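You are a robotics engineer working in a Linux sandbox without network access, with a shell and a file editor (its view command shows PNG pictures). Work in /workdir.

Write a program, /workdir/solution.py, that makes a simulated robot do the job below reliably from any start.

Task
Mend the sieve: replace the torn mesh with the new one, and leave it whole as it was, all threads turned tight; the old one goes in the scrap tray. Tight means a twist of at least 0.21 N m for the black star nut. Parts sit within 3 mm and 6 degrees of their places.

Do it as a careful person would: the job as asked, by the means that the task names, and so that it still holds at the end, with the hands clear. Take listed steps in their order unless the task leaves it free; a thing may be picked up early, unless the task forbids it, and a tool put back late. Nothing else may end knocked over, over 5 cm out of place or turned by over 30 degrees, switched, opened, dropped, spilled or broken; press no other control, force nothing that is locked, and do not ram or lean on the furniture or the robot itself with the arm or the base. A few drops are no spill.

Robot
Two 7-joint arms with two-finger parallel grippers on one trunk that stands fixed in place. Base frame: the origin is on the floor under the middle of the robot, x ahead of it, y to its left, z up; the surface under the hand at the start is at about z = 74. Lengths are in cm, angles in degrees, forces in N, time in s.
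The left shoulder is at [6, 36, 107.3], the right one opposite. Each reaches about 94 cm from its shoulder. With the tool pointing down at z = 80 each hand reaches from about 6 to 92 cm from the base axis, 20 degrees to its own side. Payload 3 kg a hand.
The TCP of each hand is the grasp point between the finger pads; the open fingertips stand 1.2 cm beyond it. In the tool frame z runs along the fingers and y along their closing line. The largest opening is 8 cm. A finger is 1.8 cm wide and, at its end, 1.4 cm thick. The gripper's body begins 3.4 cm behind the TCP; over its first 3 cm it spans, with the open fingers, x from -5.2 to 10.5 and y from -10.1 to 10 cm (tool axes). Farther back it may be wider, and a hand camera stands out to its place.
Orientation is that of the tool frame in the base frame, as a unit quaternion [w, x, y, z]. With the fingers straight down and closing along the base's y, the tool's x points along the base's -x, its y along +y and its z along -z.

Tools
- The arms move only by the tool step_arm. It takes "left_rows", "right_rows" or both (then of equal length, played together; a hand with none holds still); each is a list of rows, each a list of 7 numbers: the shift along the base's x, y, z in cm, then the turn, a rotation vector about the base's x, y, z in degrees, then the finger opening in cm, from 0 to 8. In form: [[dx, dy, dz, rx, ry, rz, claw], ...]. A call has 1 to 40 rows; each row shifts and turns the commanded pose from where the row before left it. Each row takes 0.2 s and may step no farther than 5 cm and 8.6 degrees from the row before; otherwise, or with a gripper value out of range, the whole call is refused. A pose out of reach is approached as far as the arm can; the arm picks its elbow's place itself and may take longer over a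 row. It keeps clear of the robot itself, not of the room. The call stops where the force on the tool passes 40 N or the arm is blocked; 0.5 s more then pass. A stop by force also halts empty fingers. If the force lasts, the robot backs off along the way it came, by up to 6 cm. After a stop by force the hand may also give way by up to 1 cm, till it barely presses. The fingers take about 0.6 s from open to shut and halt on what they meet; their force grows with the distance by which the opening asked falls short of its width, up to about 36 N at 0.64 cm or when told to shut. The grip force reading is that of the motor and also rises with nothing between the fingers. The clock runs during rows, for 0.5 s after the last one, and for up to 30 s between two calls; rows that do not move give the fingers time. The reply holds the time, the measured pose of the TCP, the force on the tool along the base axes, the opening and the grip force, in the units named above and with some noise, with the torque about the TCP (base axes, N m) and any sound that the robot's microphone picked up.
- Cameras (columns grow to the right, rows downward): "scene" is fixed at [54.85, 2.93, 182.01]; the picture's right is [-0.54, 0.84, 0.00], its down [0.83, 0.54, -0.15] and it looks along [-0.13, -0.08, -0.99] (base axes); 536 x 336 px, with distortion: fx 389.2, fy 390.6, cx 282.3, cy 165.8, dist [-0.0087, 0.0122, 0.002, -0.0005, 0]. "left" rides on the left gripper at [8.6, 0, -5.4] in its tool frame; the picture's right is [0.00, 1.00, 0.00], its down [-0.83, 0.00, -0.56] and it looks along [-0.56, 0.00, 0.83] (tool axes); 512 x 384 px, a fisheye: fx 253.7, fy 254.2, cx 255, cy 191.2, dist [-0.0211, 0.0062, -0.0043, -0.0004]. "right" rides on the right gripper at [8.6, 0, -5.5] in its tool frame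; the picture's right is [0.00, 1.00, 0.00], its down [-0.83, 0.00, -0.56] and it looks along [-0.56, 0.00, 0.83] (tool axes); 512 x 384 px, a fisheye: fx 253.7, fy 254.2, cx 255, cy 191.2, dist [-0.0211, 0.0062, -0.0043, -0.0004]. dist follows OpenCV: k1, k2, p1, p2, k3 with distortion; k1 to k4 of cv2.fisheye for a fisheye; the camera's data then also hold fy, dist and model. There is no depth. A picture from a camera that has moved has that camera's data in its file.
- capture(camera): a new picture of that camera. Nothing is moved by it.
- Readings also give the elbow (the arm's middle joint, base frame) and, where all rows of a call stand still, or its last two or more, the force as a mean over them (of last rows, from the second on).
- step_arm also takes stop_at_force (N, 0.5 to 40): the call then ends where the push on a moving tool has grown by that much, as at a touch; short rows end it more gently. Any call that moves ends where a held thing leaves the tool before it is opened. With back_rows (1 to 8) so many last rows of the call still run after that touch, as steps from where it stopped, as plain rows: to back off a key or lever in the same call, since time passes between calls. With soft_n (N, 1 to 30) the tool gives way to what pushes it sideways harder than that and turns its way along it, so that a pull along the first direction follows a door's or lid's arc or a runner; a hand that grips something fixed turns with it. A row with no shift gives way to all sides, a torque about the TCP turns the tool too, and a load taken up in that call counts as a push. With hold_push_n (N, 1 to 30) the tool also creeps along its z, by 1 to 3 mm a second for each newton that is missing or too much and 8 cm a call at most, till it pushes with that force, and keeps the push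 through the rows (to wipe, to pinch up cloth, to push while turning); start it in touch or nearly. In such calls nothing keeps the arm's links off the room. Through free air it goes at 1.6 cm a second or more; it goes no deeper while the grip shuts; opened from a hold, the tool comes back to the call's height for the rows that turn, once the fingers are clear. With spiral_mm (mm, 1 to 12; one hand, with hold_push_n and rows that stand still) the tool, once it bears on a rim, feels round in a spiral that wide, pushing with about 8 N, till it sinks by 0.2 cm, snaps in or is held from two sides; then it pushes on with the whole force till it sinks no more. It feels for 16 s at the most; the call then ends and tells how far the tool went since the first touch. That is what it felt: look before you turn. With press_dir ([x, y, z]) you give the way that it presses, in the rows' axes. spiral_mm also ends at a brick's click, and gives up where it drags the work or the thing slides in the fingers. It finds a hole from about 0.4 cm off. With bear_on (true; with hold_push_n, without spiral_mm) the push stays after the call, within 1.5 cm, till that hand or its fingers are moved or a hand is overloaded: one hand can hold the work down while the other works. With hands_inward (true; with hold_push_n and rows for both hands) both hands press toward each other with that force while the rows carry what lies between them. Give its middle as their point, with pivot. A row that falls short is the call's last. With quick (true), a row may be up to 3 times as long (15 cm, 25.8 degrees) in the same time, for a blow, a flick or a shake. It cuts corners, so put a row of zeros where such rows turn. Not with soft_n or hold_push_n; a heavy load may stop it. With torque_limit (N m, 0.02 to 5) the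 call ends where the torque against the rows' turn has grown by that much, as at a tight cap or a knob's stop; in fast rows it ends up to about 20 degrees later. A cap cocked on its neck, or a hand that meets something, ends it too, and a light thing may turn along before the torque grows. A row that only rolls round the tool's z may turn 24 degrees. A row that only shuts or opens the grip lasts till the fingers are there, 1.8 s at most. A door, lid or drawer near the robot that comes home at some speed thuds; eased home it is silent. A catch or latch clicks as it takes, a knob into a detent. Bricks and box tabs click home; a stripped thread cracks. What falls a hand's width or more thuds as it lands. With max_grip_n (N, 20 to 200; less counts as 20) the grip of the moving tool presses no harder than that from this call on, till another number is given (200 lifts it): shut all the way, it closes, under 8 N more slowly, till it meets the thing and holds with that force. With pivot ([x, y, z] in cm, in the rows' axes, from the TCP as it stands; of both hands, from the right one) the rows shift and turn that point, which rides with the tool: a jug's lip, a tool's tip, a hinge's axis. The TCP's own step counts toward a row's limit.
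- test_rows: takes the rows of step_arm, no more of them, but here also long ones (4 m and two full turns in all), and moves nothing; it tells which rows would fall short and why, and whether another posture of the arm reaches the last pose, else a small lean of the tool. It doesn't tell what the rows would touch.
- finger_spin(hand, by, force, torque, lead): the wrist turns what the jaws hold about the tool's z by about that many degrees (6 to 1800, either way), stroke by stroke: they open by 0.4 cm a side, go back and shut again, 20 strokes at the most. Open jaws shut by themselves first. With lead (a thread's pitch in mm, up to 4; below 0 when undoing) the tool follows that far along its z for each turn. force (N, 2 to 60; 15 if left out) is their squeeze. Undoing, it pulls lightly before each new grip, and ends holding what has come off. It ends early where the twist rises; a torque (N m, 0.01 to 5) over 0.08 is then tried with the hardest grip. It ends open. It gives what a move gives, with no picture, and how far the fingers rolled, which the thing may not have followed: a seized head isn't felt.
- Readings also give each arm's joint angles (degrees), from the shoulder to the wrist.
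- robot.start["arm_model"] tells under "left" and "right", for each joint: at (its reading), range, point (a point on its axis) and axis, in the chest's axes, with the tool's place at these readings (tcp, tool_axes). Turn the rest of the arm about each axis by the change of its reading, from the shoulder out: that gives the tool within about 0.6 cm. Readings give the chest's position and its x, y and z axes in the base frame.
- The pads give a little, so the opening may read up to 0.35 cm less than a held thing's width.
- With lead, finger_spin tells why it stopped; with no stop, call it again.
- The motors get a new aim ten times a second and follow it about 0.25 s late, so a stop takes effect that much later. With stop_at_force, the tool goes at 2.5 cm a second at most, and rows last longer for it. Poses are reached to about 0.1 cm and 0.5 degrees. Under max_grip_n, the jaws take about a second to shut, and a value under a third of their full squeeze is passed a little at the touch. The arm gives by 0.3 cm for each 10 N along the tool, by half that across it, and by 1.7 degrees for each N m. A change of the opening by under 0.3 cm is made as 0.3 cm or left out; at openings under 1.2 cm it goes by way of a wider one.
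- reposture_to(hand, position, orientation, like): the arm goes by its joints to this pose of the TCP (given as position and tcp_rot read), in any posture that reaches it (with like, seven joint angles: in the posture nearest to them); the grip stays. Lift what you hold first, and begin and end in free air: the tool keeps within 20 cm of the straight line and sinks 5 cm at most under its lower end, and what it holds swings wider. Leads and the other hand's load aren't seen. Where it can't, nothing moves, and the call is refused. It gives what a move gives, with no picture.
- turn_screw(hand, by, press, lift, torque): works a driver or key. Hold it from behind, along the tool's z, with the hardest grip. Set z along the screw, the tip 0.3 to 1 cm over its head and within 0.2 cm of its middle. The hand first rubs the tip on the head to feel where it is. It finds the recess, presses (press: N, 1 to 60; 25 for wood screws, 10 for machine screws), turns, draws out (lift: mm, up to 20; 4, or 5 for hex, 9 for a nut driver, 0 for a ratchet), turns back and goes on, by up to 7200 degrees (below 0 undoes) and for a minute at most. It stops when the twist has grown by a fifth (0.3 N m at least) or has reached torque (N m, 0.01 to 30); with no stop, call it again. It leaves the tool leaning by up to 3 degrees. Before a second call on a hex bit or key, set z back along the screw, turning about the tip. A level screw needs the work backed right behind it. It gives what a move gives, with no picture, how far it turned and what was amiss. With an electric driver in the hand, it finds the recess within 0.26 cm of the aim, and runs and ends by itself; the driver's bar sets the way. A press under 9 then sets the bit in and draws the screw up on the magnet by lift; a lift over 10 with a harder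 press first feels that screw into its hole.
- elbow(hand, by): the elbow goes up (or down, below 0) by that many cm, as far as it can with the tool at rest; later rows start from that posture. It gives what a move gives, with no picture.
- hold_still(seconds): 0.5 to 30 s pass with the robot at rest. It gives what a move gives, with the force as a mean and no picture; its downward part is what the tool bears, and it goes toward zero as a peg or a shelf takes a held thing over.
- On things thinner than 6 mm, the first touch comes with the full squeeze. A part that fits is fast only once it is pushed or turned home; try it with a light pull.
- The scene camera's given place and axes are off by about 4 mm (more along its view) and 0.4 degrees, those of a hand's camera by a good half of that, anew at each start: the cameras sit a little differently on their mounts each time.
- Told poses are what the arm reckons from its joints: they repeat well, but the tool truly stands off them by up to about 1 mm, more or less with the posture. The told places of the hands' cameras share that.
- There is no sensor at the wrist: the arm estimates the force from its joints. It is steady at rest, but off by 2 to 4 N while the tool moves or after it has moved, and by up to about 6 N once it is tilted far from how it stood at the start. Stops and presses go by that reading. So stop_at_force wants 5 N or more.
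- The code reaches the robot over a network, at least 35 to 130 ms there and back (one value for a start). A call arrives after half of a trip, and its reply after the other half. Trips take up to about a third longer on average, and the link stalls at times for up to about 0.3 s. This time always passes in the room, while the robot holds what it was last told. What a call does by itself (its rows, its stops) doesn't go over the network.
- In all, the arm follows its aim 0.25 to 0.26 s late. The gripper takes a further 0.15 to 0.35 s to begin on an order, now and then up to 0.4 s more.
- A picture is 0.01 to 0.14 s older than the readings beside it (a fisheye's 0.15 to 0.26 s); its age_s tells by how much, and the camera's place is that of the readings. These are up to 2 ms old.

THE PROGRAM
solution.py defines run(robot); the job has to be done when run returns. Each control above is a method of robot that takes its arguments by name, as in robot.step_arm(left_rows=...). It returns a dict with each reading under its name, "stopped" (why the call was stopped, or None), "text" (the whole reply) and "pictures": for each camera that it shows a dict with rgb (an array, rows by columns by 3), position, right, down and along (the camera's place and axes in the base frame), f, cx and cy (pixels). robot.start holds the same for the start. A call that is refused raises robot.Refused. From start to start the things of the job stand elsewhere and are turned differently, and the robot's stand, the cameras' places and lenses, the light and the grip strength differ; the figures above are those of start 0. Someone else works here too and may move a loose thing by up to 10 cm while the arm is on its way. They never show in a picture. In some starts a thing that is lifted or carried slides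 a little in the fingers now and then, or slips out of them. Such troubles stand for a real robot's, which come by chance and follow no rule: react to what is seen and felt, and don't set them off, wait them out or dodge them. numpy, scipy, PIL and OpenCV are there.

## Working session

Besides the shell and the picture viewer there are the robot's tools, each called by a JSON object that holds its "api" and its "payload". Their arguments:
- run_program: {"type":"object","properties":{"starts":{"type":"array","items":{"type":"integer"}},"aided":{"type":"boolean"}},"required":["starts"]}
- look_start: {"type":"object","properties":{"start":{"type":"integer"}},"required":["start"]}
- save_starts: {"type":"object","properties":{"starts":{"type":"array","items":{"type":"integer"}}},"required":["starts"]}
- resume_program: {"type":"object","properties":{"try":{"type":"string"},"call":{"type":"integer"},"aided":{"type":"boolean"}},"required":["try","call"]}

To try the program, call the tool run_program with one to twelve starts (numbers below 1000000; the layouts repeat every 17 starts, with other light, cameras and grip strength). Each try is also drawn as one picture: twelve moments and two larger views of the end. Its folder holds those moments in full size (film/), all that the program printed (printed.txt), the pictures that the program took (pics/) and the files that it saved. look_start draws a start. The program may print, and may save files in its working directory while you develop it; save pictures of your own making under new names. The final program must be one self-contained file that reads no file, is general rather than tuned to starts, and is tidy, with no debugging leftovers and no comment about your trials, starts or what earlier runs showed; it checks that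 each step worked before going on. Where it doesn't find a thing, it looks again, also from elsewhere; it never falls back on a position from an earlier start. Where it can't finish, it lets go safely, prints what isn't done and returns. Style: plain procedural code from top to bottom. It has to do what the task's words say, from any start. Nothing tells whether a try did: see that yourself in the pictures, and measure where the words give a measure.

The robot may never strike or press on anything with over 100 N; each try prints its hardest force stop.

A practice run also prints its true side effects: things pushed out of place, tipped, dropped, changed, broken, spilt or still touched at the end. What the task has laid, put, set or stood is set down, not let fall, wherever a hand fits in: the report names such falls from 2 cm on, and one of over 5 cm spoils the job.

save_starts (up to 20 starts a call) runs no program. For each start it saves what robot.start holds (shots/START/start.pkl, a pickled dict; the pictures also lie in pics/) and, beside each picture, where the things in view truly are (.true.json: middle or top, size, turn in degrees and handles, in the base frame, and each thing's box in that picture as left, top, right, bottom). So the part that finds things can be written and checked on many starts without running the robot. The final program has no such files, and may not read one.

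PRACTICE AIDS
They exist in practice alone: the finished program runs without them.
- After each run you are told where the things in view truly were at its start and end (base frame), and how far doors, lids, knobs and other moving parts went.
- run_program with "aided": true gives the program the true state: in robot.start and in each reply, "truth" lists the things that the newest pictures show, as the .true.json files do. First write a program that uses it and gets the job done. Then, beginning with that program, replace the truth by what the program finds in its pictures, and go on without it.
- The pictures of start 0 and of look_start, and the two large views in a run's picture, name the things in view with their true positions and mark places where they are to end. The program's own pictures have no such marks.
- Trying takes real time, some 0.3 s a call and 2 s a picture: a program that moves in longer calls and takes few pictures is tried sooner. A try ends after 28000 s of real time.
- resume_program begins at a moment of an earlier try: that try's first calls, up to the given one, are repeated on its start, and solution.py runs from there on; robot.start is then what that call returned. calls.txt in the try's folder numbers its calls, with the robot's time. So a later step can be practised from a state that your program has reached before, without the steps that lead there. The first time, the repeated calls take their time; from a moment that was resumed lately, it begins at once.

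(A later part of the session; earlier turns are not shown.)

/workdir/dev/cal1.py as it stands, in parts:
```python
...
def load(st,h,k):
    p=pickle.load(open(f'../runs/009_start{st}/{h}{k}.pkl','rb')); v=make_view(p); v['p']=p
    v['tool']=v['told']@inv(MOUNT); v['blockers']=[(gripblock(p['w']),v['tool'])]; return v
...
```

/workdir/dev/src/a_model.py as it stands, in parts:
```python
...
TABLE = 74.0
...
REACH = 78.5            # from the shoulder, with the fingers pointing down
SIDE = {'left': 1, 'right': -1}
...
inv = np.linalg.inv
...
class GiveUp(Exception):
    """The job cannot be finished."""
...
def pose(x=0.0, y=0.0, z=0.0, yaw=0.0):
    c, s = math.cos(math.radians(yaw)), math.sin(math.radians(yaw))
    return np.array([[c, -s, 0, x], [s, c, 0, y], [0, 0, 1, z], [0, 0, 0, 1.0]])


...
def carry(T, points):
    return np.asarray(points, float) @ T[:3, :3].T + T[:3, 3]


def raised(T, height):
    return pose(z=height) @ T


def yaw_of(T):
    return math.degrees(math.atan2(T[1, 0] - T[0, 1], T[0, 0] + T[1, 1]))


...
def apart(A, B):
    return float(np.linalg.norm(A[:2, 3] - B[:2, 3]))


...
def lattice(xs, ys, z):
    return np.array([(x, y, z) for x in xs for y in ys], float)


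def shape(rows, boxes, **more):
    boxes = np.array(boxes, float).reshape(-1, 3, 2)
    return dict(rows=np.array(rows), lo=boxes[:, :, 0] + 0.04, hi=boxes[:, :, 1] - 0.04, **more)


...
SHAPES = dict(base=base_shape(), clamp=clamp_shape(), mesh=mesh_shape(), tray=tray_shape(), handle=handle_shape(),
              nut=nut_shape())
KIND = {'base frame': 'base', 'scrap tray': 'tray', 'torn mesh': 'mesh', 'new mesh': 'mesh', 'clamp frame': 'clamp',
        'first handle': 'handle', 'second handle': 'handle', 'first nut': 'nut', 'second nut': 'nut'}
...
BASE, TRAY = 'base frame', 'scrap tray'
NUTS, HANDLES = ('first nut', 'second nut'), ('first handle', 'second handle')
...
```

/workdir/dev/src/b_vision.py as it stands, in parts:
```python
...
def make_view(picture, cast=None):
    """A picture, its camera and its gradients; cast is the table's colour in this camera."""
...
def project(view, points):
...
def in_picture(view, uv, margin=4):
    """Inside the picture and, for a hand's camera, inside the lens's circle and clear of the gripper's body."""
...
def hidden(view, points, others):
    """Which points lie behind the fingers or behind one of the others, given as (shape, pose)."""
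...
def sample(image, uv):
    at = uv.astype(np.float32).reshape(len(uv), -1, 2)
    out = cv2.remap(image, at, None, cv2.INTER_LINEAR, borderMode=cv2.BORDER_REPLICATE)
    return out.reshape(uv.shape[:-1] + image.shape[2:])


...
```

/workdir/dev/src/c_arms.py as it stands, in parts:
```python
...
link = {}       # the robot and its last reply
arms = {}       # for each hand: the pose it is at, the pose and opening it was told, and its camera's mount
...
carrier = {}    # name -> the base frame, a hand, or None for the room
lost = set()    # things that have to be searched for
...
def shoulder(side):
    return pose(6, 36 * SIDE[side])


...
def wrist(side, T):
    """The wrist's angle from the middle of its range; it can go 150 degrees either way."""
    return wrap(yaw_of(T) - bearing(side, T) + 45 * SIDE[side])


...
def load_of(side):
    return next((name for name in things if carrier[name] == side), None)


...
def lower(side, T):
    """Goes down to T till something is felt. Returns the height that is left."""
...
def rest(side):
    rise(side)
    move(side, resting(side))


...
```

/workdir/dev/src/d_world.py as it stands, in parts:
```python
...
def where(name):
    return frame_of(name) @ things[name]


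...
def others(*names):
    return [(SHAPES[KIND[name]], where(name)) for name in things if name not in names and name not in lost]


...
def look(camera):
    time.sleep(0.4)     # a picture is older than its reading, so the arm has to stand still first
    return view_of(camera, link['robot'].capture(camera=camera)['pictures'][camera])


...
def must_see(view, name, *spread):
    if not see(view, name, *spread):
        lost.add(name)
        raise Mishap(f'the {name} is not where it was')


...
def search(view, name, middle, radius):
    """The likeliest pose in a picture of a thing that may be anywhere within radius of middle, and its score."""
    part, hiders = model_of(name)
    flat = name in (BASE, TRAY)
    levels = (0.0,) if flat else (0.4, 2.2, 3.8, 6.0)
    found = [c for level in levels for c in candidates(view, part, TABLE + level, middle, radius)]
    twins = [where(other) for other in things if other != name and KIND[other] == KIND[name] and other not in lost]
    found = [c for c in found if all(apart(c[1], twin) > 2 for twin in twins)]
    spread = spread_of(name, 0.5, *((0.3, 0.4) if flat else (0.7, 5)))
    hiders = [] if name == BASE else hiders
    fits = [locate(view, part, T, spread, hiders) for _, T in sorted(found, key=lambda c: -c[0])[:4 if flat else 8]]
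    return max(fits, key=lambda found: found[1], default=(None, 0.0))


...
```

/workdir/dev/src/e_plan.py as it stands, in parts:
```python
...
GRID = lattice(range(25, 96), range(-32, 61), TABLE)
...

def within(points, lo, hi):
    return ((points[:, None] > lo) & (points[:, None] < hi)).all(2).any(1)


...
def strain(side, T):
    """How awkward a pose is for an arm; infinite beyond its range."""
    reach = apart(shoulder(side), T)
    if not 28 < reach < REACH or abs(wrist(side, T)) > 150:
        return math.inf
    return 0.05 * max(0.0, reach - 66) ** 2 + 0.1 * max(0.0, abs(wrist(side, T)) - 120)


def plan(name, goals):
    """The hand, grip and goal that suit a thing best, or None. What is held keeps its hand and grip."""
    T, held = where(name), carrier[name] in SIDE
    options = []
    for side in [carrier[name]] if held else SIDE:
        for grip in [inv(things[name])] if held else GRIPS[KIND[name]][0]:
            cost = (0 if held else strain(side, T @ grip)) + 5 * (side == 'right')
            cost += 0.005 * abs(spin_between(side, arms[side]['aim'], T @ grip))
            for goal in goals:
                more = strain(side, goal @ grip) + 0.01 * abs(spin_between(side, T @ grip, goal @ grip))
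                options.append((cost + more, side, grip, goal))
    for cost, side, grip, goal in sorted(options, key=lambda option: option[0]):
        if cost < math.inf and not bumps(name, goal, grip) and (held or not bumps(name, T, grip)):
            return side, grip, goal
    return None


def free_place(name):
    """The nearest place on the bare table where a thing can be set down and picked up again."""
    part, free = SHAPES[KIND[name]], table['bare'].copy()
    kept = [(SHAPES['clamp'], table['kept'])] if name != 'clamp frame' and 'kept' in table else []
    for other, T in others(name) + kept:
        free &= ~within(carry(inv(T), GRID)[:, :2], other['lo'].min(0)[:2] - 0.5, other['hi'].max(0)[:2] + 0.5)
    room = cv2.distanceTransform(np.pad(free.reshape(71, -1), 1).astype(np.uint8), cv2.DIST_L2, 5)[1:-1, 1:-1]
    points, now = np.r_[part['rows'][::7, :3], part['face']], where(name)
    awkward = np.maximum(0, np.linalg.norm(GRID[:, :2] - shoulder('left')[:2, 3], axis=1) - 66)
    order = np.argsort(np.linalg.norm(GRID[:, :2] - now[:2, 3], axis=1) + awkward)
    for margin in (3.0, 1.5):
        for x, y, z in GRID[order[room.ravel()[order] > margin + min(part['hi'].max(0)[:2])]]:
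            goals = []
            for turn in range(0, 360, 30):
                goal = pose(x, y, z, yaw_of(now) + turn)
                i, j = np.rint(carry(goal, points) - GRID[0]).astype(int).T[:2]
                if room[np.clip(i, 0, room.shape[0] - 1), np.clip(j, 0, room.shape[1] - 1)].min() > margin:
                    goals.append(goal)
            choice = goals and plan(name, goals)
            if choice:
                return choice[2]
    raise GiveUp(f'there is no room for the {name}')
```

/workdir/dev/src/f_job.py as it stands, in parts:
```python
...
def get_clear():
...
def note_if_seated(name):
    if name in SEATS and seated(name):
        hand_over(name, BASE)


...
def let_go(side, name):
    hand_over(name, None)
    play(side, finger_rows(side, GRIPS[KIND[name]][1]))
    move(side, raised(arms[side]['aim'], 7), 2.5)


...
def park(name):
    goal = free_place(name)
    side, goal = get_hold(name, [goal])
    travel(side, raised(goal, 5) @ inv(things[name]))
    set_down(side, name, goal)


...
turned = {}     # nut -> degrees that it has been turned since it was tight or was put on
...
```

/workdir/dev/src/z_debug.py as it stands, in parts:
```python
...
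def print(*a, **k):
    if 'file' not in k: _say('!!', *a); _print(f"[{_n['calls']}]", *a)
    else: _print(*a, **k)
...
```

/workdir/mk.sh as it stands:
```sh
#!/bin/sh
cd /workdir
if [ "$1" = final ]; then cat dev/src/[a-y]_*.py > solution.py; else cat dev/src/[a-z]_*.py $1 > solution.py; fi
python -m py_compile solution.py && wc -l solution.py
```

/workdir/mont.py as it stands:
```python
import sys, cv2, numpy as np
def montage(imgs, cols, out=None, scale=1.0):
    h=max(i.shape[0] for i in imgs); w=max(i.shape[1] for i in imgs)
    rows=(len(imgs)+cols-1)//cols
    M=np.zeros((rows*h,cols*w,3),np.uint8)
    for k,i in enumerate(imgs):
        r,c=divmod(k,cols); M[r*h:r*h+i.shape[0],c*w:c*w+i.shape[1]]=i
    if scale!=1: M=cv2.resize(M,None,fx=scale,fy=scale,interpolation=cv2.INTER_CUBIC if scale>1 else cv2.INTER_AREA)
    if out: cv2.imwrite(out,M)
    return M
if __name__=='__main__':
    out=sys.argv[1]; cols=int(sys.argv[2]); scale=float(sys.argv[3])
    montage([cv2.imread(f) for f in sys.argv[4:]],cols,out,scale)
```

```bash
cd /workdir && cat dev/src/f_job.py dev/src/z_debug.py; cat dev/lib.py dev/t3.py
```

```text
# ---------------------------------------------------------------- handling parts

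def attempt(step, *arguments):
    """Runs a step, and after a mishap gets clear, finds what is missing and runs it again."""
    for _ in range(7):
        try:
            for name in sorted(lost):
                find(name)
                note_if_seated(name)
            return step(*arguments)
        except (Mishap, link['robot'].Refused) as mishap:
            print('Trying again:', mishap)
            get_clear()
    raise GiveUp('a step failed again and again')


def get_clear():
    for side, arm in arms.items():
        try:
            arm['aim'] = arm['at']
            if not load_of(side) and arm['opening'] == 0:
                play(side, finger_rows(side, min(8.0, reading(side, 'gripper_width') + 0.8)))
            rise(side)
        except (Mishap, link['robot'].Refused) as mishap:
            print('While getting clear:', mishap)


def seated(name):
    """Whether a part sits where it belongs on the sieve."""
    T, seat = where(name), seat_of(name)
    off = gap(seat, T)
    if KIND[name] == 'nut':
        return apart(T, seat) < 0.3 and -RIDE - 0.3 < off[2] < 0.3 and tilt_of(T) < 7
    period = SHAPES[KIND[name]]['period']
    askew = wrap((yaw_of(T) - yaw_of(seat)) * 360 / period) * period / 360
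    return apart(T, seat) < 0.3 and abs(off[2]) < 0.25 and abs(askew) < 5 and tilt_of(T) < (4 if name in HANDLES else 2)


def note_if_seated(name):
    if name in SEATS and seated(name):
        hand_over(name, BASE)


def see_closely(side, name, shift):
    """Corrects the pose of a thing under the hand, and that of the sieve if the thing is on it."""
    view = look(side)
    if carrier[name] == BASE:
        must_see(view, BASE, shift)
        shift = 0.12
    must_see(view, name, shift, 0.12, 0.7)


def pick_up(name, side, grip):
    _, opening, (least, most) = GRIPS[KIND[name]]
    ready(side)
    travel(side, raised(where(name) @ grip, 7), opening)
    see_closely(side, name, 0.6)
    move(side, raised(grip_pose(side, name, grip), 2.4))
    see_closely(side, name, 0.15)
    if lower(side, trimmed(side, grip_pose(side, name, grip))) > 0.3:
        raise Mishap(f'the fingers met something over the {name}')
    play(side, finger_rows(side, 0.0))
    if not least < reading(side, 'gripper_width') < most:
        raise Mishap(f'the fingers did not get hold of the {name}')
    hand_over(name, side)
    rise(side)


def grip_pose(side, name, grip):
    """The hand's pose on a thing: upright unless the thing really leans, and for a nut turned as the hand is."""
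    T = where(name) @ grip
    if KIND[name] == 'nut':
        T = T @ pose(yaw=wrap(yaw_of(arms[side]['aim']) - yaw_of(T)))
    return T if tilt_of(T) > 3 else pose(*T[:3, 3], yaw_of(T))


def let_go(side, name):
    hand_over(name, None)
    play(side, finger_rows(side, GRIPS[KIND[name]][1]))
    move(side, raised(arms[side]['aim'], 7), 2.5)


def get_hold(name, goals):
    """Makes sure that a thing is held by a hand that can bring it to one of the goals. Returns the hand and goal."""
    choice = plan(name, goals)
    if not choice:
        park(name)
        raise Mishap(f'the {name} needed another grip')
    side, grip, goal = choice
    if carrier[name] != side:
        pick_up(name, side, grip)
    return side, goal


def set_down(side, name, goal):
    """Sets a held thing down at goal, over which the hand stands, and sees where it has come to rest."""
    see_load(look(side), name)
    T = goal @ inv(things[name])
    move(side, raised(T, 1.0), 2.5)
    if lower(side, raised(T, -0.15)) > 0.7:
        table['bare'] &= np.linalg.norm(GRID[:, :2] - goal[:2, 3], axis=1) > 4
        raise Mishap(f'something lies under the {name}')
    let_go(side, name)
    must_see(look(side), name, 0.3, 0.12, 1.0)


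def park(name):
    goal = free_place(name)
    side, goal = get_hold(name, [goal])
    travel(side, raised(goal, 5) @ inv(things[name]))
    set_down(side, name, goal)


def take_off(name):
    """Takes a part off the sieve and sets it on the table. One that fell on the way may stay where it lies clear."""
    if carrier[name] is not None or in_the_way(name):
        park(name)


def in_the_way(name):
    points = carry(inv(where(BASE)) @ where(name), SHAPES[KIND[name]]['rows'][:, :3])
    return within(points[:, :2], (-16, -11), (16, 11)).any() or tilt_of(where(name)) > 5


def in_tray(name):
    T = inv(where(TRAY)) @ where(name)
    return carrier[name] is None and T[2, 3] < 1.0 and tilt_of(T) < 4 and abs(T[0, 3]) < 5 and abs(T[1, 3]) < 4


def scrap(name):
    if not in_tray(name):
        side, goal = get_hold(name, [where(TRAY) @ pose(z=0.4, yaw=turn) for turn in (0, 180)])
        goal = inv(where(TRAY)) @ goal
        travel(side, raised(where(TRAY) @ goal, 9) @ inv(things[name]))
        must_see(look(side), TRAY, 1.0, 0.2, 0.2)
        move(side, raised(where(TRAY) @ goal, 4.2) @ inv(things[name]), 2.5)
        set_down(side, name, where(TRAY) @ goal)
    if not in_tray(name):
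        raise Mishap(f'the {name} does not lie in the tray')


def put_on(name):
    """Puts a part in its place on the sieve and sees that it sits there."""
    if carrier[name] == BASE:
        return
    turns = dict(nut=range(0, 360, 30), mesh=(0, 180)).get(KIND[name], (0,))
    side, goal = get_hold(name, [seat_of(name) @ pose(yaw=turn) for turn in turns])
    insert(side, name, inv(where(BASE)) @ goal)
    let_go(side, name)
    view = look(side)
    must_see(view, BASE, 0.2) if KIND[name] != 'clamp' else None
    must_see(view, name, 0.2, 0.3, 2)
    if KIND[name] == 'clamp':
        must_see(view, BASE, 0.2)
    note_if_seated(name)
    if carrier[name] != BASE:
        raise Mishap(f'the {name} does not sit right')


def insert(side, name, seat):
    """Lines a held part up with its seat by the camera, leads it in and lowers it home."""
    kind = KIND[name]

    def hand_pose(height):
        goal = where(BASE) @ pose(z=height) @ seat
        if kind == 'nut':
            goal = pose(*goal[:3, 3], yaw_of(where(name)))
        return goal @ inv(things[name])

    travel(side, raised(where(BASE) @ seat, ENTRY[kind] + 1.8) @ inv(things[name]))
    for tries in range(4):
        for height, shift in ((0.7, 0.4), (0.25, 0.1)):
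            view = look(side)
            see_load(view, name)
            must_see(view, BASE, shift)
            move(side, trimmed(side, hand_pose(ENTRY[kind] + height)))
        before, inside = things[name], trimmed(side, hand_pose(ENTRY[kind] - 0.8))
        if tries and kind in ('clamp', 'mesh'):
            move(side, raised(inside, 0.8))
            wiggle(side, 0.5, 0.12 + 0.05 * tries)
        blocked = lower(side, inside) > 0.35
        if blocked and kind in ('nut', 'handle'):
            play(side, finger_rows(side, 0.0) * 3, hold_push_n=8, spiral_mm=4)
            arms[side]['aim'] = arms[side]['at']
            blocked = arms[side]['at'][2, 3] - inside[2, 3] > 0.35
        see_load(look(side), name)
        corners = SHAPES[kind]['rows'][:, :3]
        if not blocked and (carry(things[name], corners) - carry(before, corners))[:, 2].max() < 0.35:
            break
        move(side, raised(arms[side]['aim'], hand_pose(ENTRY[kind] + 1.8)[2, 3] - arms[side]['aim'][2, 3]), 1.5)
    else:
        raise Mishap(f'the {name} does not go on')
    home = raised(arms[side]['aim'], hand_pose(-0.12)[2, 3] - arms[side]['aim'][2, 3])
    if lower(side, home) > 0.35:
        wiggle(side, 0.3, 0.15)
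        lower(side, home)


# ---------------------------------------------------------------- the nuts

turned = {}     # nut -> degrees that it has been turned since it was tight or was put on
tight = set()


def nut_hand(name):
    return 'left' if apart(shoulder('left'), where(name)) < REACH - 1.5 else 'right'


def first_angle(side, name, sense):
    """The wrist angle that leaves the longest stroke in this sense, with the fingers well clear of the handle's bar."""
    angles = [-sense * angle for angle in range(140, 0, -5)]
    return next(a for a in angles if abs(wrap(2 * (yaw_of(with_wrist(side, where(name), a)) - yaw_of(where(BASE))))) < 100)


def grip_nut(side, name, angle):
    """Grips a nut on its stud with this wrist angle, after a fresh look from just over it."""
    arm = arms[side]

    def on_nut():
        return raised(with_wrist(side, where(name), angle), 1.55)

    if apart(arm['aim'], where(name)) < 1 and tilt_of(arm['aim']) < 0.01:
        rows = finger_rows(side, 3.4) + rows_to(side, raised(arm['aim'], on_nut()[2, 3] + 1.8 - arm['aim'][2, 3]))
        play(side, rows + roll_rows(side, 0) + roll_rows(side, angle - wrist(side, arm['aim'])))
    else:
        travel(side, raised(on_nut(), 7), 3.4)
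        see_closely(side, name, 0.6)
        move(side, raised(on_nut(), 1.8))
    see_closely(side, name, 0.25)
    play(side, rows_to(side, on_nut(), 1.0) + roll_rows(side, 0) + finger_rows(side, 0.0))
    least, most = GRIPS['nut'][2]
    if not least < reading(side, 'gripper_width') < most:
        raise Mishap(f'the fingers did not get hold of the {name}')


def turn_nut(side, name, angle, press=0.0):
    """Turns the gripped nut, counter-clockwise for an angle over 0, and follows it along its thread."""
    play(side, roll_rows(side, angle, angle / 360 * PITCH - press))
    turned[name] += abs(angle)
    height = np.clip(things[name][2, 3] - SEATS[name][2, 3] + angle / 360 * PITCH, 0, RIDE)
    things[name] = pose(*things[name][:2, 3], SEATS[name][2, 3] + height, yaw_of(things[name]) + angle)


def unscrew(name):
    """Undoes a nut till it lifts without the sieve, and keeps hold of it."""
    if carrier[name] != BASE:
        return
    side = nut_hand(name)
    ready(side)
    tight.discard(name)
    for enough in (THREAD + 300, THREAD + 700, THREAD + 1500):
        while True:
            start = first_angle(side, name, 1)
            grip_nut(side, name, start)
            turn_nut(side, name, float(np.clip(enough - turned[name], 0, 140 - start)))
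            if turned[name] >= enough - 1:
                break
        hand_over(name, side)
        before = where(BASE)
        move(side, raised(arms[side]['aim'], 0.7), 0.25)
        must_see(look(side), BASE, 0.2, 0.25, 1.5)
        if (where(BASE) @ SEATS[name])[2, 3] - (before @ SEATS[name])[2, 3] < 0.3:
            rise(side)
            return
        things[BASE] = before
        move(side, raised(arms[side]['aim'], -0.7), 0.25)
        hand_over(name, BASE)
    raise GiveUp(f'the {name} does not come off')


def run_down(side, name):
    """Screws a nut down in long strokes till it is a little short of its seat."""
    for _ in range(25):
        start = first_angle(side, name, -1)
        grip_nut(side, name, start)
        seen_height = things[name][2, 3] - SEATS[name][2, 3]
        left = max(THREAD - 150 - turned[name], (seen_height - 0.3) / PITCH * 360)
        if left < 1:
            return
        turn_nut(side, name, -min(left, 140 + start), 0.12 * (seen_height > RIDE - 0.2))
    raise GiveUp(f'the {name} does not take the thread')


def grip_flats(side, name):
    """Grips a nut where it is narrowest, as the fingers cannot slip there."""
    start, widths = first_angle(side, name, -1), {}
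    for angle in (start, start - 15, start - 30):
        grip_nut(side, name, angle)
        widths[angle] = reading(side, 'gripper_width')
        if widths[angle] < 2.8:
            return
    if widths[angle] > min(widths.values()):
        grip_nut(side, name, min(widths, key=widths.get))


def tighten(name):
    """Turns a nut till the whole sieve begins to turn with it.

    The wrist's own reading of a twist is too coarse, so the sieve's friction on the table serves as the gauge.
    With the sieve pressed down by 10 N, it takes about 0.5 N m to turn it.
    """
    side = nut_hand(name)
    ready(side)
    run_down(side, name)
    while turned[name] < THREAD + 1100:
        grip_flats(side, name)
        unloaded = reading(side, 'force')[2]
        move(side, raised(arms[side]['aim'], -0.3))
        must_see(look(side), BASE, 0.2)
        while wrist(side, arms[side]['aim']) > -140:
            push, before = reading(side, 'force')[2] - unloaded, yaw_of(where(BASE))
            turn_nut(side, name, -6, float(np.clip(0.015 * (10 - push), -0.1, 0.1)))
            must_see(look(side), BASE, 0.5)
            if push > 6 and wrap(before - yaw_of(where(BASE))) > 2.5:
                move(side, raised(arms[side]['aim'], 0.3))
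                play(side, finger_rows(side, 3.4))
                rise(side)
                tight.add(name)
                return
    raise GiveUp(f'the {name} does not get tight')


# ---------------------------------------------------------------- the job

def begin(robot):
    link['robot'] = robot
    for store in (arms, things, carrier, lost, table, turned, tight):
        store.clear()
    arms.update(left={}, right={})
    take_reply(robot.start)
    for side, arm in arms.items():
        view = make_view(robot.start['pictures'][side])
        mount = inv(arm['at']) @ view['T']
        arm.update({'aim': arm['at'], 'opening': 8.0, 'told mount': mount, 'mount': mount, 'cast': view['grey'], 'ready': False})
    for name in KIND:
        on_sieve = name in SEATS and name != 'new mesh'
        things[name], carrier[name] = (SEATS[name], BASE) if on_sieve else (pose(60, 10, TABLE), None)
    lost.update((BASE, TRAY, 'new mesh'))
    views = [view_of(camera, robot.start['pictures'][camera]) for camera in ('left', 'right', 'scene')]
    for name in (BASE, TRAY, 'new mesh'):
        for view in views:
            T, score = search(view, name, (60, 15), 42)
            if score > GOOD + 0.08:
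                things[name] = T
                lost.discard(name)
                break


def look_round():
    survey(calibrate('left'))
    table['kept'] = free_place('clamp frame')


def inspect():
    """Looks the finished work over. Returns what is amiss."""
    side, amiss = nearest_hand(where(BASE)), []
    for name in NUTS:
        travel(side, viewpoint(side, where(name), first_angle(side, name, -1) * 0.5, SAFE + 2), 8.0)
        see_closely(side, name, 0.6)
        if name not in tight or where(name)[2, 3] - seat_of(name)[2, 3] > 0.25 - RIDE:
            amiss.append(f'the {name} is not tight')
    amiss += [f'the {name} does not sit right' for name in ('new mesh', 'clamp frame', *HANDLES) if not seated(name)]
    return amiss


def run(robot):
    steps = [('look round', look_round)]
    for name in NUTS:
        steps += [(f'undo the {name}', unscrew, name), (f'put the {name} aside', take_off, name)]
    steps += [(f'take the {name} off', take_off, name) for name in (*HANDLES, 'clamp frame')]
    steps += [('put the torn mesh in the scrap tray', scrap, 'torn mesh')]
    steps += [(f'put the {name} on', put_on, name) for name in ('new mesh', 'clamp frame', *HANDLES)]
    for name in NUTS:
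        steps += [(f'put the {name} on', put_on, name), (f'tighten the {name}', tighten, name)]
    begin(robot)
    try:
        while steps:
            attempt(*steps[0][1:])
            if steps[0][1] is put_on and steps[0][2] in NUTS:
                turned[steps[0][2]] = 0
            for name in NUTS:
                turned.setdefault(name, 0)
            steps.pop(0)
            attempt(level_elbow, 'left')
        print('; '.join(attempt(inspect)) or 'The sieve is mended.')
    except GiveUp as reason:
        print(f'Stopped, as {reason}. Not done:', '; '.join(step[0] for step in steps))
    for side in SIDE:
        rest(side)


# ================================================================ development aids
import pickle as _pk, os as _os, traceback as _tb
_log = open('log.txt', 'w'); _n = dict(calls=0, pics=0); _truth = {}
np.set_printoptions(precision=2, suppress=True, linewidth=200)
def _say(*a): print(f"[{_n['calls']}|{link['reply']['t']:.0f}s]", *a, file=_log, flush=True)
def _p(T): return f"({T[0,3]:.2f} {T[1,3]:.2f} {T[2,3]:.2f} y{yaw_of(T):.1f} t{tilt_of(T):.1f})"
_TN = {'base frame': 'sieve base frame', 'clamp frame': 'sieve clamp frame', 'first nut': 'black star nut', 'second nut': 'black star nut', 'first handle': 'green sieve handle', 'second handle': 'green sieve handle'}
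def _true(name, T):
    c = T @ pose(1.6) if KIND[name] == 'handle' else T
    xs = [x for x in _truth.get('now', []) if x['name'] == _TN.get(name, name) and 'centre' in x]
    if not xs: return ''
    x = min(xs, key=lambda x: np.hypot(x['centre'][0] - c[0, 3], x['centre'][1] - c[1, 3]))
    m = carry(c, [0, 0, x['size'][2] / 2]); per = SHAPES[KIND[name]]['period']
    return f"err {m - x['centre']} y{wrap((yaw_of(T) - x['yaw']) * 360 / per) * per / 360:.1f} truetilt {x['tilt']}"
class _Robot:
    def __init__(s, r): s._r = r; s.start = r.start; s.Refused = r.Refused
    def __getattr__(s, k):
        def call(**kw):
            r = getattr(s._r, k)(**kw); _n['calls'] += 1
            if k == 'capture':
                t = r.get('truth'); _truth['now'] = (t['things'] if isinstance(t, dict) else t) or []
            else:
                h = kw.get('hand') or ('left' if 'left_rows' in kw else 'right'); o = {a: b for a, b in kw.items() if 'rows' not in a}
                print(f"[{_n['calls']}|{r['t']:.0f}s]   {k[:4]} {h[0]} n{len(kw.get(h + '_rows', []))} {r[h + '_position']} aim {_p(arms[h]['aim'])} F{r[h + '_force']} w{r[h + '_gripper_width']} j3 {r[h + '_joint angles'][2]}", o or '', (r['stopped'] or '')[:110], *[l for l in r['text'].split('\n') if 'sound' in l or 'heard' in l or 'went since' in l], file=_log, flush=True)
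            return r
        return call
_look = look
def look(camera):
    v = _look(camera)
    _pk.dump(dict(camera=camera, T=v['T'], arms=arms, things=things, carrier=carrier, lost=lost, width=reading(camera, 'gripper_width') if camera in SIDE else 0, truth=_truth.get('now')), open(f"s{_n['calls']:04d}.pkl", 'wb'))
    return v
_locate = locate; _scores = []
def locate(*a, **k):
    r = _locate(*a, **k); _scores.append(round(r[1], 2)); return r
_see = see
def see(view, name, *sp):
    _scores.clear(); ok = _see(view, name, *sp); _say('  see', name, _scores, _p(where(name)), _true(name, where(name)), '' if ok else 'FAILED'); return ok
_see_load = see_load
def see_load(view, name):
    _scores.clear()
    try: _see_load(view, name)
    finally: _say('  load', name, _scores, _p(things[name]), _true(name, where(name)))
_search = search
def search(view, name, *a):
    _scores.clear(); T, s = _search(view, name, *a); _say('  search', view['side'], name, _scores, T is not None and _p(T)); return T, s
_attempt = attempt
def attempt(step, *a):
    if step is not level_elbow:
        _say('STEP', step.__name__, *a)
        _pk.dump((arms, things, carrier, lost, table, turned, tight, _n), open(f"state{_n['calls']:04d}.pkl", 'wb'))
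    return _attempt(step, *a)
_print = print
def print(*a, **k):
    if 'file' not in k: _say('!!', *a); _print(f"[{_n['calls']}]", *a)
    else: _print(*a, **k)
_run = run
def run(robot):
    try: _run(_Robot(robot))
    except Exception: _print(_tb.format_exc(), file=_log, flush=True); raise
    _say('END', {k: round(v) for k, v in turned.items()}, gap(arms['left']['told mount'], arms['left']['mount']))
import pickle, json, sys, time, glob, os
sys.path.insert(0,'/workdir')
from mont import montage
exec(''.join(open(f).read() for f in sorted(glob.glob('/workdir/dev/src/[a-y]_*.py'))))
np.set_printoptions(precision=2,suppress=True,linewidth=170)
def draw(rgb,view,items,s=2,crop=None,gain=1.3):
    im=cv2.resize((255*(np.asarray(rgb)[:,:,::-1]/255)**(1/gain)).astype(np.uint8),None,fx=s,fy=s,interpolation=cv2.INTER_CUBIC)
    for k,(sh,T) in enumerate(items):
        P,t=outline(view,sh,T,items[:k]+items[k+1:])
        if not len(P): continue
        uv,n,w,off=profiles(view,T,P,t,1)
        for p,ww in zip(uv,w.max(1)):
            cv2.circle(im,(int((p[0]+.5)*s*8-4),int((p[1]+.5)*s*8-4)),7,(255,255,0) if ww>0.15 else (255,0,255),-1,cv2.LINE_AA,3)
    if crop: im=im[int(crop[1]*s):int(crop[3]*s),int(crop[0]*s):int(crop[2]*s)]
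    return im
exec(open('/workdir/dev/lib.py').read())
class R: pass
ims=[]
for st in map(int,sys.argv[1:]):
    r=R(); r.start=pickle.load(open(f'/workdir/shots/{st}/start.pkl','rb')); t0=time.time(); begin(r)
    vs=[view_of(c,r.start['pictures'][c]) for c in('left','right')]; survey(vs); t1=time.time()
    im=np.repeat(table['bare'].reshape(71,-1,1),3,2).astype(np.uint8)*110+40; im=cv2.resize(im,None,fx=4,fy=4,interpolation=0)
    try:
        table['kept']=free_place('clamp frame')
        for n in (*NUTS,*HANDLES,'clamp frame'): T=free_place(n); things[n],carrier[n]=T,None
        c=plan('torn mesh',[where(TRAY)@pose(z=.4,yaw=t) for t in(0,180)]); c2=plan('new mesh',[seat_of('new mesh')@pose(yaw=t) for t in(0,180)])
        print(st,lost,c and c[0],c2 and c2[0],round(t1-t0,1),round(time.time()-t1,1))
    except GiveUp as e: print(st,e)
    for n in things:
        for p in carry(where(n),SHAPES[KIND[n]]['rows'][:,:3]): cv2.circle(im,(int((p[1]+32.5)*4),int((p[0]-24.5)*4)),0,dict(nut=(0,0,0),handle=(0,255,0),tray=(0,0,255),mesh=(255,255,255)).get(KIND[n],(0,200,255)),-1)
    ims.append(im)
montage(ims,4,'/workdir/view/a.png')
```

View /workdir/start0/pics/000_scene.png

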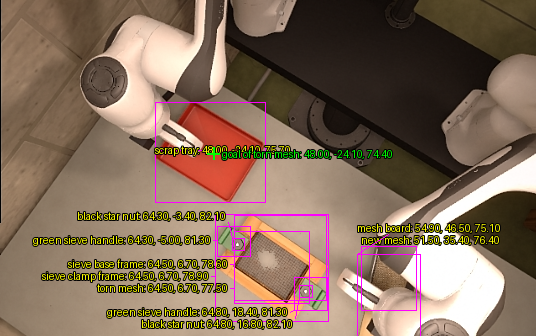

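```bash
cd /workdir && ls; ls shots/3 shots/3/pics; ls runs | tail -30; cat mont.py; python - <<'E'
import json,glob
for s in range(17):
    f=glob.glob(f'shots/{s}/pics/*scene*.true.json')[0]
    t=json.load(open(f)); t=t['things'] if isinstance(t,dict) else t
    print(s,[(x['name'][:9],[round(c) for c in x['centre'][:2]],round(x['yaw'])) for x in t if 'centre' in x and not any(k in x['name'] for k in ('nut','handle','clamp','torn','stud'))])
E
```

```text
__pycache__
dev
mk.sh
mont.py
pics
runs
shots
solution.py
start0
view
shots/3:
pics
start.pkl

shots/3/pics:
000_left.json
000_left.png
000_left.true.json
000_right.json
000_right.png
000_right.true.json
000_scene.json
000_scene.png
000_scene.true.json
002_start0
003_start0
004_start0
005_start0
006_start0
007_start0
008_start0
008_start10
008_start5
008_start6
009_start0
009_start10
009_start5
009_start6
010_start0
011_start0
012_start0
013_start0
import sys, cv2, numpy as np
def montage(imgs, cols, out=None, scale=1.0):
    h=max(i.shape[0] for i in imgs); w=max(i.shape[1] for i in imgs)
    rows=(len(imgs)+cols-1)//cols
    M=np.zeros((rows*h,cols*w,3),np.uint8)
    for k,i in enumerate(imgs):
        r,c=divmod(k,cols); M[r*h:r*h+i.shape[0],c*w:c*w+i.shape[1]]=i
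    if scale!=1: M=cv2.resize(M,None,fx=scale,fy=scale,interpolation=cv2.INTER_CUBIC if scale>1 else cv2.INTER_AREA)
    if out: cv2.imwrite(out,M)
    return M
if __name__=='__main__':
    out=sys.argv[1]; cols=int(sys.argv[2]); scale=float(sys.argv[3])
    montage([cv2.imread(f) for f in sys.argv[4:]],cols,out,scale)
0 [('sieve bas', [64, 7], -91), ('new mesh', [52, 35], -163), ('scrap tra', [48, -24], -89), ('mesh boar', [55, 46], -74)]
1 [('sieve bas', [59, 13], -112), ('new mesh', [65, 47], -148), ('scrap tra', [54, -17], -100), ('mesh boar', [58, 46], -103)]
2 [('sieve bas', [63, 17], -93), ('new mesh', [64, 43], -10), ('scrap tra', [63, -18], -121), ('mesh boar', [62, 53], -104)]
3 [('sieve bas', [62, 15], -63), ('new mesh', [60, 51], -148), ('scrap tra', [60, -18], -70), ('mesh boar', [64, 53], -82)]
4 [('sieve bas', [54, 6], -90), ('new mesh', [50, 33], -132), ('mesh boar', [55, 40], -86), ('scrap tra', [48, -22], -85)]
5 [('sieve bas', [56, 15], -68), ('new mesh', [53, 44], -89), ('scrap tra', [62, -16], -114), ('mesh boar', [61, 47], -94)]
6 [('sieve bas', [56, 16], -61), ('new mesh', [54, 53], -97), ('scrap tra', [52, -12], -89), ('mesh boar', [55, 52], -93)]
7 [('sieve bas', [60, 18], -44), ('new mesh', [64, 52], 94), ('scrap tra', [64, -16], -103), ('mesh boar', [59, 48], -89)]
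8 [('sieve bas', [66, 13], -110), ('new mesh', [66, 49], 173), ('scrap tra', [65, -18], -90), ('mesh boar', [60, 47], -93)]
9 [('sieve bas', [63, 12], -73), ('new mesh', [60, 47], -62), ('scrap tra', [54, -21], -99), ('mesh boar', [60, 45], -93)]
10 [('sieve bas', [48, 14], -85), ('new mesh', [54, 42], 115), ('scrap tra', [48, -16], -113), ('mesh boar', [52, 50], -83)]
11 [('sieve bas', [56, 18], -69), ('new mesh', [52, 59], -161), ('scrap tra', [52, -16], -89), ('mesh boar', [52, 53], -84)]
12 [('sieve bas', [55, 13], -75), ('new mesh', [56, 44], -67), ('scrap tra', [61, -20], -86)]
13 [('sieve bas', [68, 10], -133), ('new mesh', [69, 38], -3), ('scrap tra', [63, -20], -98), ('mesh boar', [71, 46], -110)]
14 [('sieve bas', [70, 5], -128), ('new mesh', [58, 33], -52), ('scrap tra', [63, -23], -89), ('mesh boar', [59, 37], -87)]
15 [('sieve bas', [62, 15], -64), ('new mesh', [73, 46], 61), ('scrap tra', [64, -14], -94)]
16 [('sieve bas', [50, 5], -114), ('new mesh', [53, 45], -55), ('scrap tra', [58, -27], -111), ('mesh boar', [57, 43], -95)]
```

```bash
cd /workdir && cat > dev/t4.py <<'E'
exec(open('/workdir/dev/lib.py').read())
class R: pass
ims=[]
for st in map(int,sys.argv[1:]):
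    s=pickle.load(open(f'/workdir/shots/{st}/start.pkl','rb'))
    G=np.stack([*np.meshgrid(np.arange(20,115,.33),np.arange(-55,85,.33),indexing='ij'),],-1); G=np.concatenate([G,np.full(G.shape[:2]+(1,),74.)],-1)
    out=np.zeros(G.shape[:2]+(3,),np.uint8)
    for c in ('scene','right','left'):
        v=make_view(s['pictures'][c]); uv=project(v,G); ok=in_picture(v,uv)
        if c!='scene': ok&=(G[...,1]*SIDE[c]>(0 if c=='left' else 0))
        im=sample(np.asarray(s['pictures'][c]['rgb'])[:,:,::-1].copy(),uv); out[ok]=im[ok]
    for x in range(20,115,10): cv2.line(out,(0,int((x-20)/.33)),(8,int((x-20)/.33)),(0,255,255))
    for side in SIDE: cv2.circle(out,(int((36*SIDE[side]+55)/.33),int((6-20)/.33)),int(REACH/.33),(255,255,0),1)
    cv2.putText(out,str(st),(15,20),0,.7,(0,255,255),2)
    ims.append(out)
montage(ims,4,'/workdir/view/a.png')
E
python dev/t4.py 1 2 3 5 6 7 8 9 10 13 14 15
```

```text
(no output)
```

View /workdir/view/a.png

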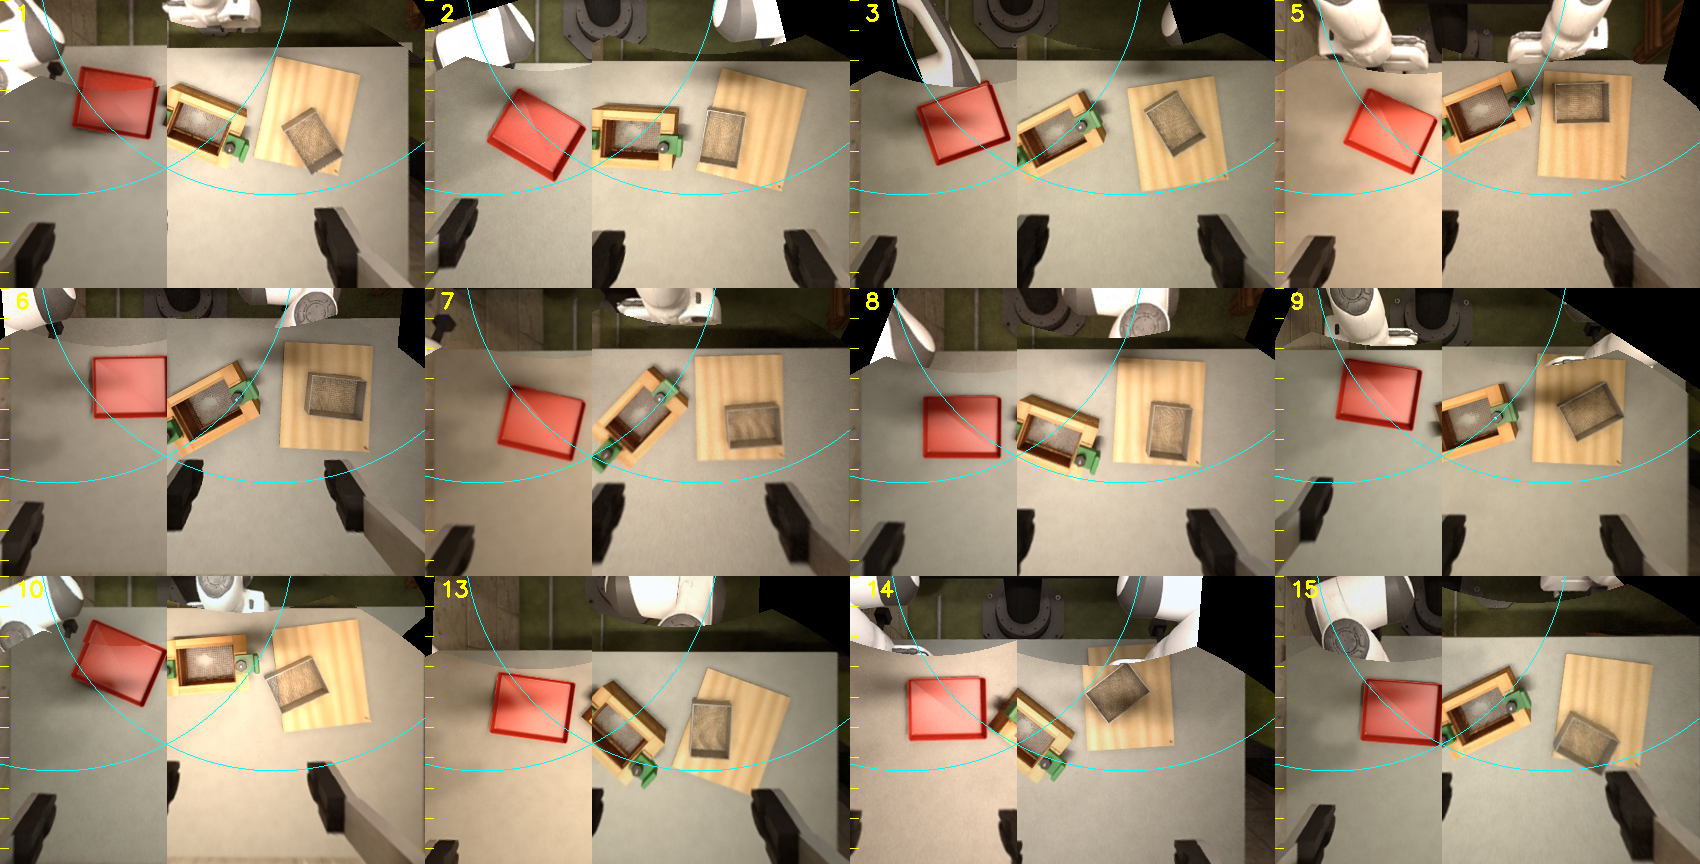

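```bash
cd /workdir && python - <<'E'
import re
def sub(f,a,b):
    s=open('dev/src/'+f).read(); assert s.count(a)==1,(f,a,s.count(a)); open('dev/src/'+f,'w').write(s.replace(a,b))
sub('d_world.py',"    found = [c for c in found if all(apart(c[1], twin) > 2 for twin in twins)]",
"    found = [c for c in found if all(apart(c[1], twin) > 1.7 * part['hi'][:, 1].max() for twin in twins)]")
sub('d_world.py',"levels = (0.0,) if flat else (0.4, 2.2, 3.8, 6.0)","levels = (0.0,) if flat else (0.6, 2.6) if KIND[name] == 'mesh' else (0.4, 2.2, 3.8, 6.0)")
s=open('dev/src/e_plan.py').read()
a=s.index('GRID ='); b=s.index('def within')
s=s[:a]+'''GRID = lattice(range(25, 106), range(-42, 76), TABLE)
GRID_ROWS = 81
table = {}      # 'votes': over 0 where the grid shows bare table; 'kept': the place kept for the clamp frame


def survey(views):
    """Notes where these pictures show bare table. A near view counts more than a far one."""
    votes = np.zeros(len(GRID))
    for view in views:
        uv = project(view, GRID)
        light, red, yellow = sample(view['tint'], uv).T
        ray = GRID - view['T'][:3, 3]
        steep = (ray[:, 2] / np.linalg.norm(ray, axis=1)) ** 2
        bare = (light > 0.35) & (red > -0.15) & (red < 0.08) & (yellow < 0.085)
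        seen = (steep > 0.15) & in_picture(view, uv, 8) & ~hidden(view, GRID, others())
        votes += seen * steep * np.where(bare, 1, -1)
    table['votes'] = np.where(votes == 0, table.get('votes', 0), votes)


'''+s[b:]
a=s.index('def free_place')
s=s[:a]+'''def elbow_room(name):
    """For each point of the grid, how far the bare table reaches round it, with this thing left out."""
    free = cv2.medianBlur((table['votes'] > 0).reshape(GRID_ROWS, -1).astype(np.uint8), 3).ravel() > 0
    kept = [(SHAPES['clamp'], table['kept'])] if name != 'clamp frame' and 'kept' in table else []
    for part, T in others(name) + kept:
        free &= ~within(carry(inv(T), GRID)[:, :2], part['lo'].min(0)[:2] - 0.5, part['hi'].max(0)[:2] + 0.5)
    return cv2.distanceTransform(np.pad(free.reshape(GRID_ROWS, -1), 1).astype(np.uint8), cv2.DIST_L2, 5)[1:-1, 1:-1]


def room_round(name, T, room):
    part = SHAPES[KIND[name]]
    i, j = np.rint(carry(T, np.r_[part['rows'][::7, :3], part['face']]) - GRID[0]).astype(int).T[:2]
    return room[np.clip(i, 0, room.shape[0] - 1), np.clip(j, 0, room.shape[1] - 1)].min()


def free_place(name):
    """The nearest place on the bare table where a thing can be set down and picked up again."""
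    room, now = elbow_room(name), where(name)
    half = min(SHAPES[KIND[name]]['hi'].max(0)[:2])
    reach = {side: np.linalg.norm(GRID[:, :2] - shoulder(side)[:2, 3], axis=1) for side in SIDE}
    cost = np.linalg.norm(GRID[:, :2] - now[:2, 3], axis=1) + np.maximum(0, reach['left'] - 66)
    order = np.argsort(cost)
    order = order[np.minimum(*reach.values())[order] < REACH + half]
    for margin in (3.0, 1.5, 0.5):
        for x, y, z in GRID[order[room.ravel()[order] > margin + half]]:
            goals = [pose(x, y, z, yaw_of(now) + turn) for turn in range(0, 360, 15 if half > 5 else 45)]
            choice = plan(name, [goal for goal in goals if room_round(name, goal, room) > margin])
            if choice:
                return choice[2]
    raise GiveUp(f'there is no room for the {name}')


'''
s=s.replace('''    if not 28 < reach < REACH or abs(wrist(side, T)) > 150:''','''    if not 28 < reach < REACH or abs(wrist(side, T)) > 150 or T[1, 3] < -32:''')
s=s.replace("    options = []\n    for side in","    options = []\n    for side in").replace("    T, held = where(name), carrier[name] in SIDE\n","    if not goals:\n        return None\n    T, held = where(name), carrier[name] in SIDE\n")
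open('dev/src/e_plan.py','w').write(s)
sub('f_job.py',"table['bare'] &= np.linalg.norm(GRID[:, :2] - goal[:2, 3], axis=1) > 4","table['votes'][np.linalg.norm(GRID[:, :2] - goal[:2, 3], axis=1) < 4] = -1")
sub('f_job.py','''    view = look(side)
    must_see(view, BASE, 0.2) if KIND[name] != 'clamp' else None
    must_see(view, name, 0.2, 0.3, 2)
    if KIND[name] == 'clamp':
        must_see(view, BASE, 0.2)
    note_if_seated(name)
''','''    turned[name] = 0
    view = look(side)
    must_see(view, name, 0.2, 0.3, 2)
    must_see(view, BASE, 0.2)
    note_if_seated(name)
''')
sub('f_job.py','''    arms.update(left={}, right={})
''','''    arms.update(left={}, right={})
    turned.update(dict.fromkeys(NUTS, 0))
''')
sub('f_job.py','''            if steps[0][1] is put_on and steps[0][2] in NUTS:
                turned[steps[0][2]] = 0
            for name in NUTS:
                turned.setdefault(name, 0)
''','')
sub('f_job.py','''                lost.discard(name)
                break
''','''                lost.discard(name)
                break
    survey(views[:2])
''')
sub('f_job.py','''    for side in SIDE:
        rest(side)
''','''    for side in SIDE:
        leave(side)
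''')
sub('f_job.py','''def run(robot):''','''def leave(side):
    """Sets down what the hand may still hold, and takes the hand away."""
    for last_resort in (False, True):
        try:
            name = load_of(side)
            if name and last_resort:
                lower(side, raised(arms[side]['aim'], TABLE - where(name)[2, 3]))
                let_go(side, name)
            elif name:
                park(name)
            get_clear()
            return rest(side)
        except (Mishap, GiveUp, link['robot'].Refused) as mishap:
            print('While leaving:', mishap)


def run(robot):''')
E
sed -i "s/table\['bare'\].reshape(71,-1,1)/(table['votes']>0).reshape(GRID_ROWS,-1,1)/; s/p\[1\]+32.5/p[1]+42.5/; s/vs=\[view_of.*survey(vs); //; s/fx=4,fy=4/fx=3,fy=3/; s/)\*4)/)*3)/g" dev/t3.py; time python dev/t3.py 1 2 3 4 5 6 7 8 9 10 11 12 13 14 15 16
```

```text
1 set() left left 4.3 1.0
2 set() left left 4.4 1.3
3 set() left left 4.3 1.0
4 set() left left 5.0 2.2
5 set() left left 4.2 1.0
6 set() left left 4.4 1.2
7 set() left left 4.4 1.0
8 set() left left 4.3 1.0
9 set() left left 5.2 1.2
10 set() left left 4.3 2.5
11 set() left left 4.5 2.4
12 set() left left 4.8 1.2
13 set() left left 4.7 1.0
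14 set() right left 4.4 1.0
15 set() left left 4.5 1.4
16 set() right left 4.8 0.5
real	1m33.956s
user	1m54.560s
sys	0m0.891s
```

View /workdir/view/a.png

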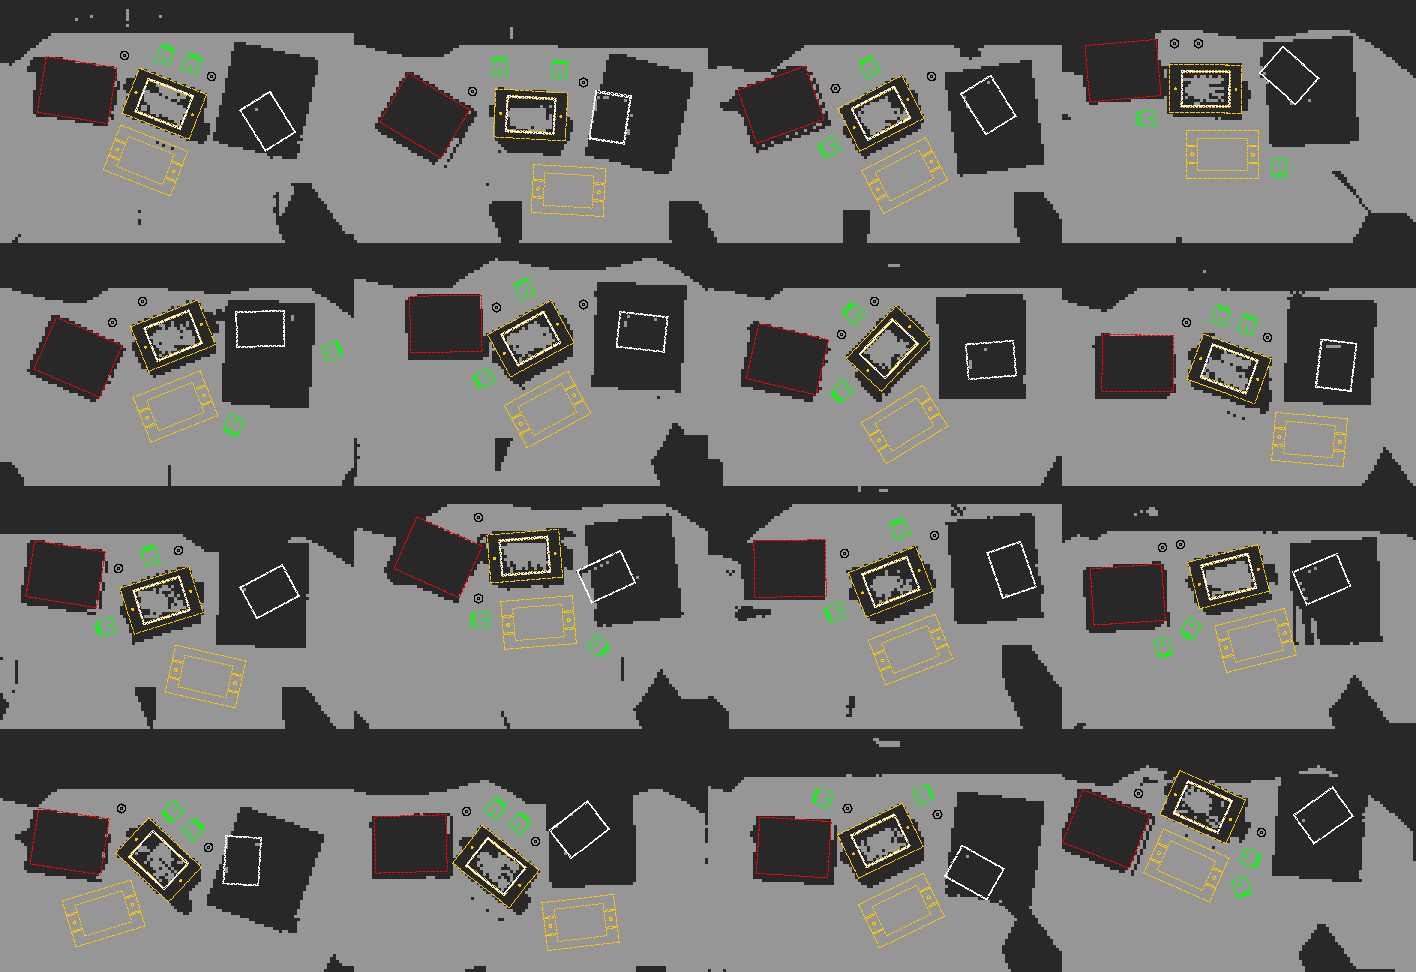

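```bash
cd /workdir && ./mk.sh
```

```text
1368 solution.py
```

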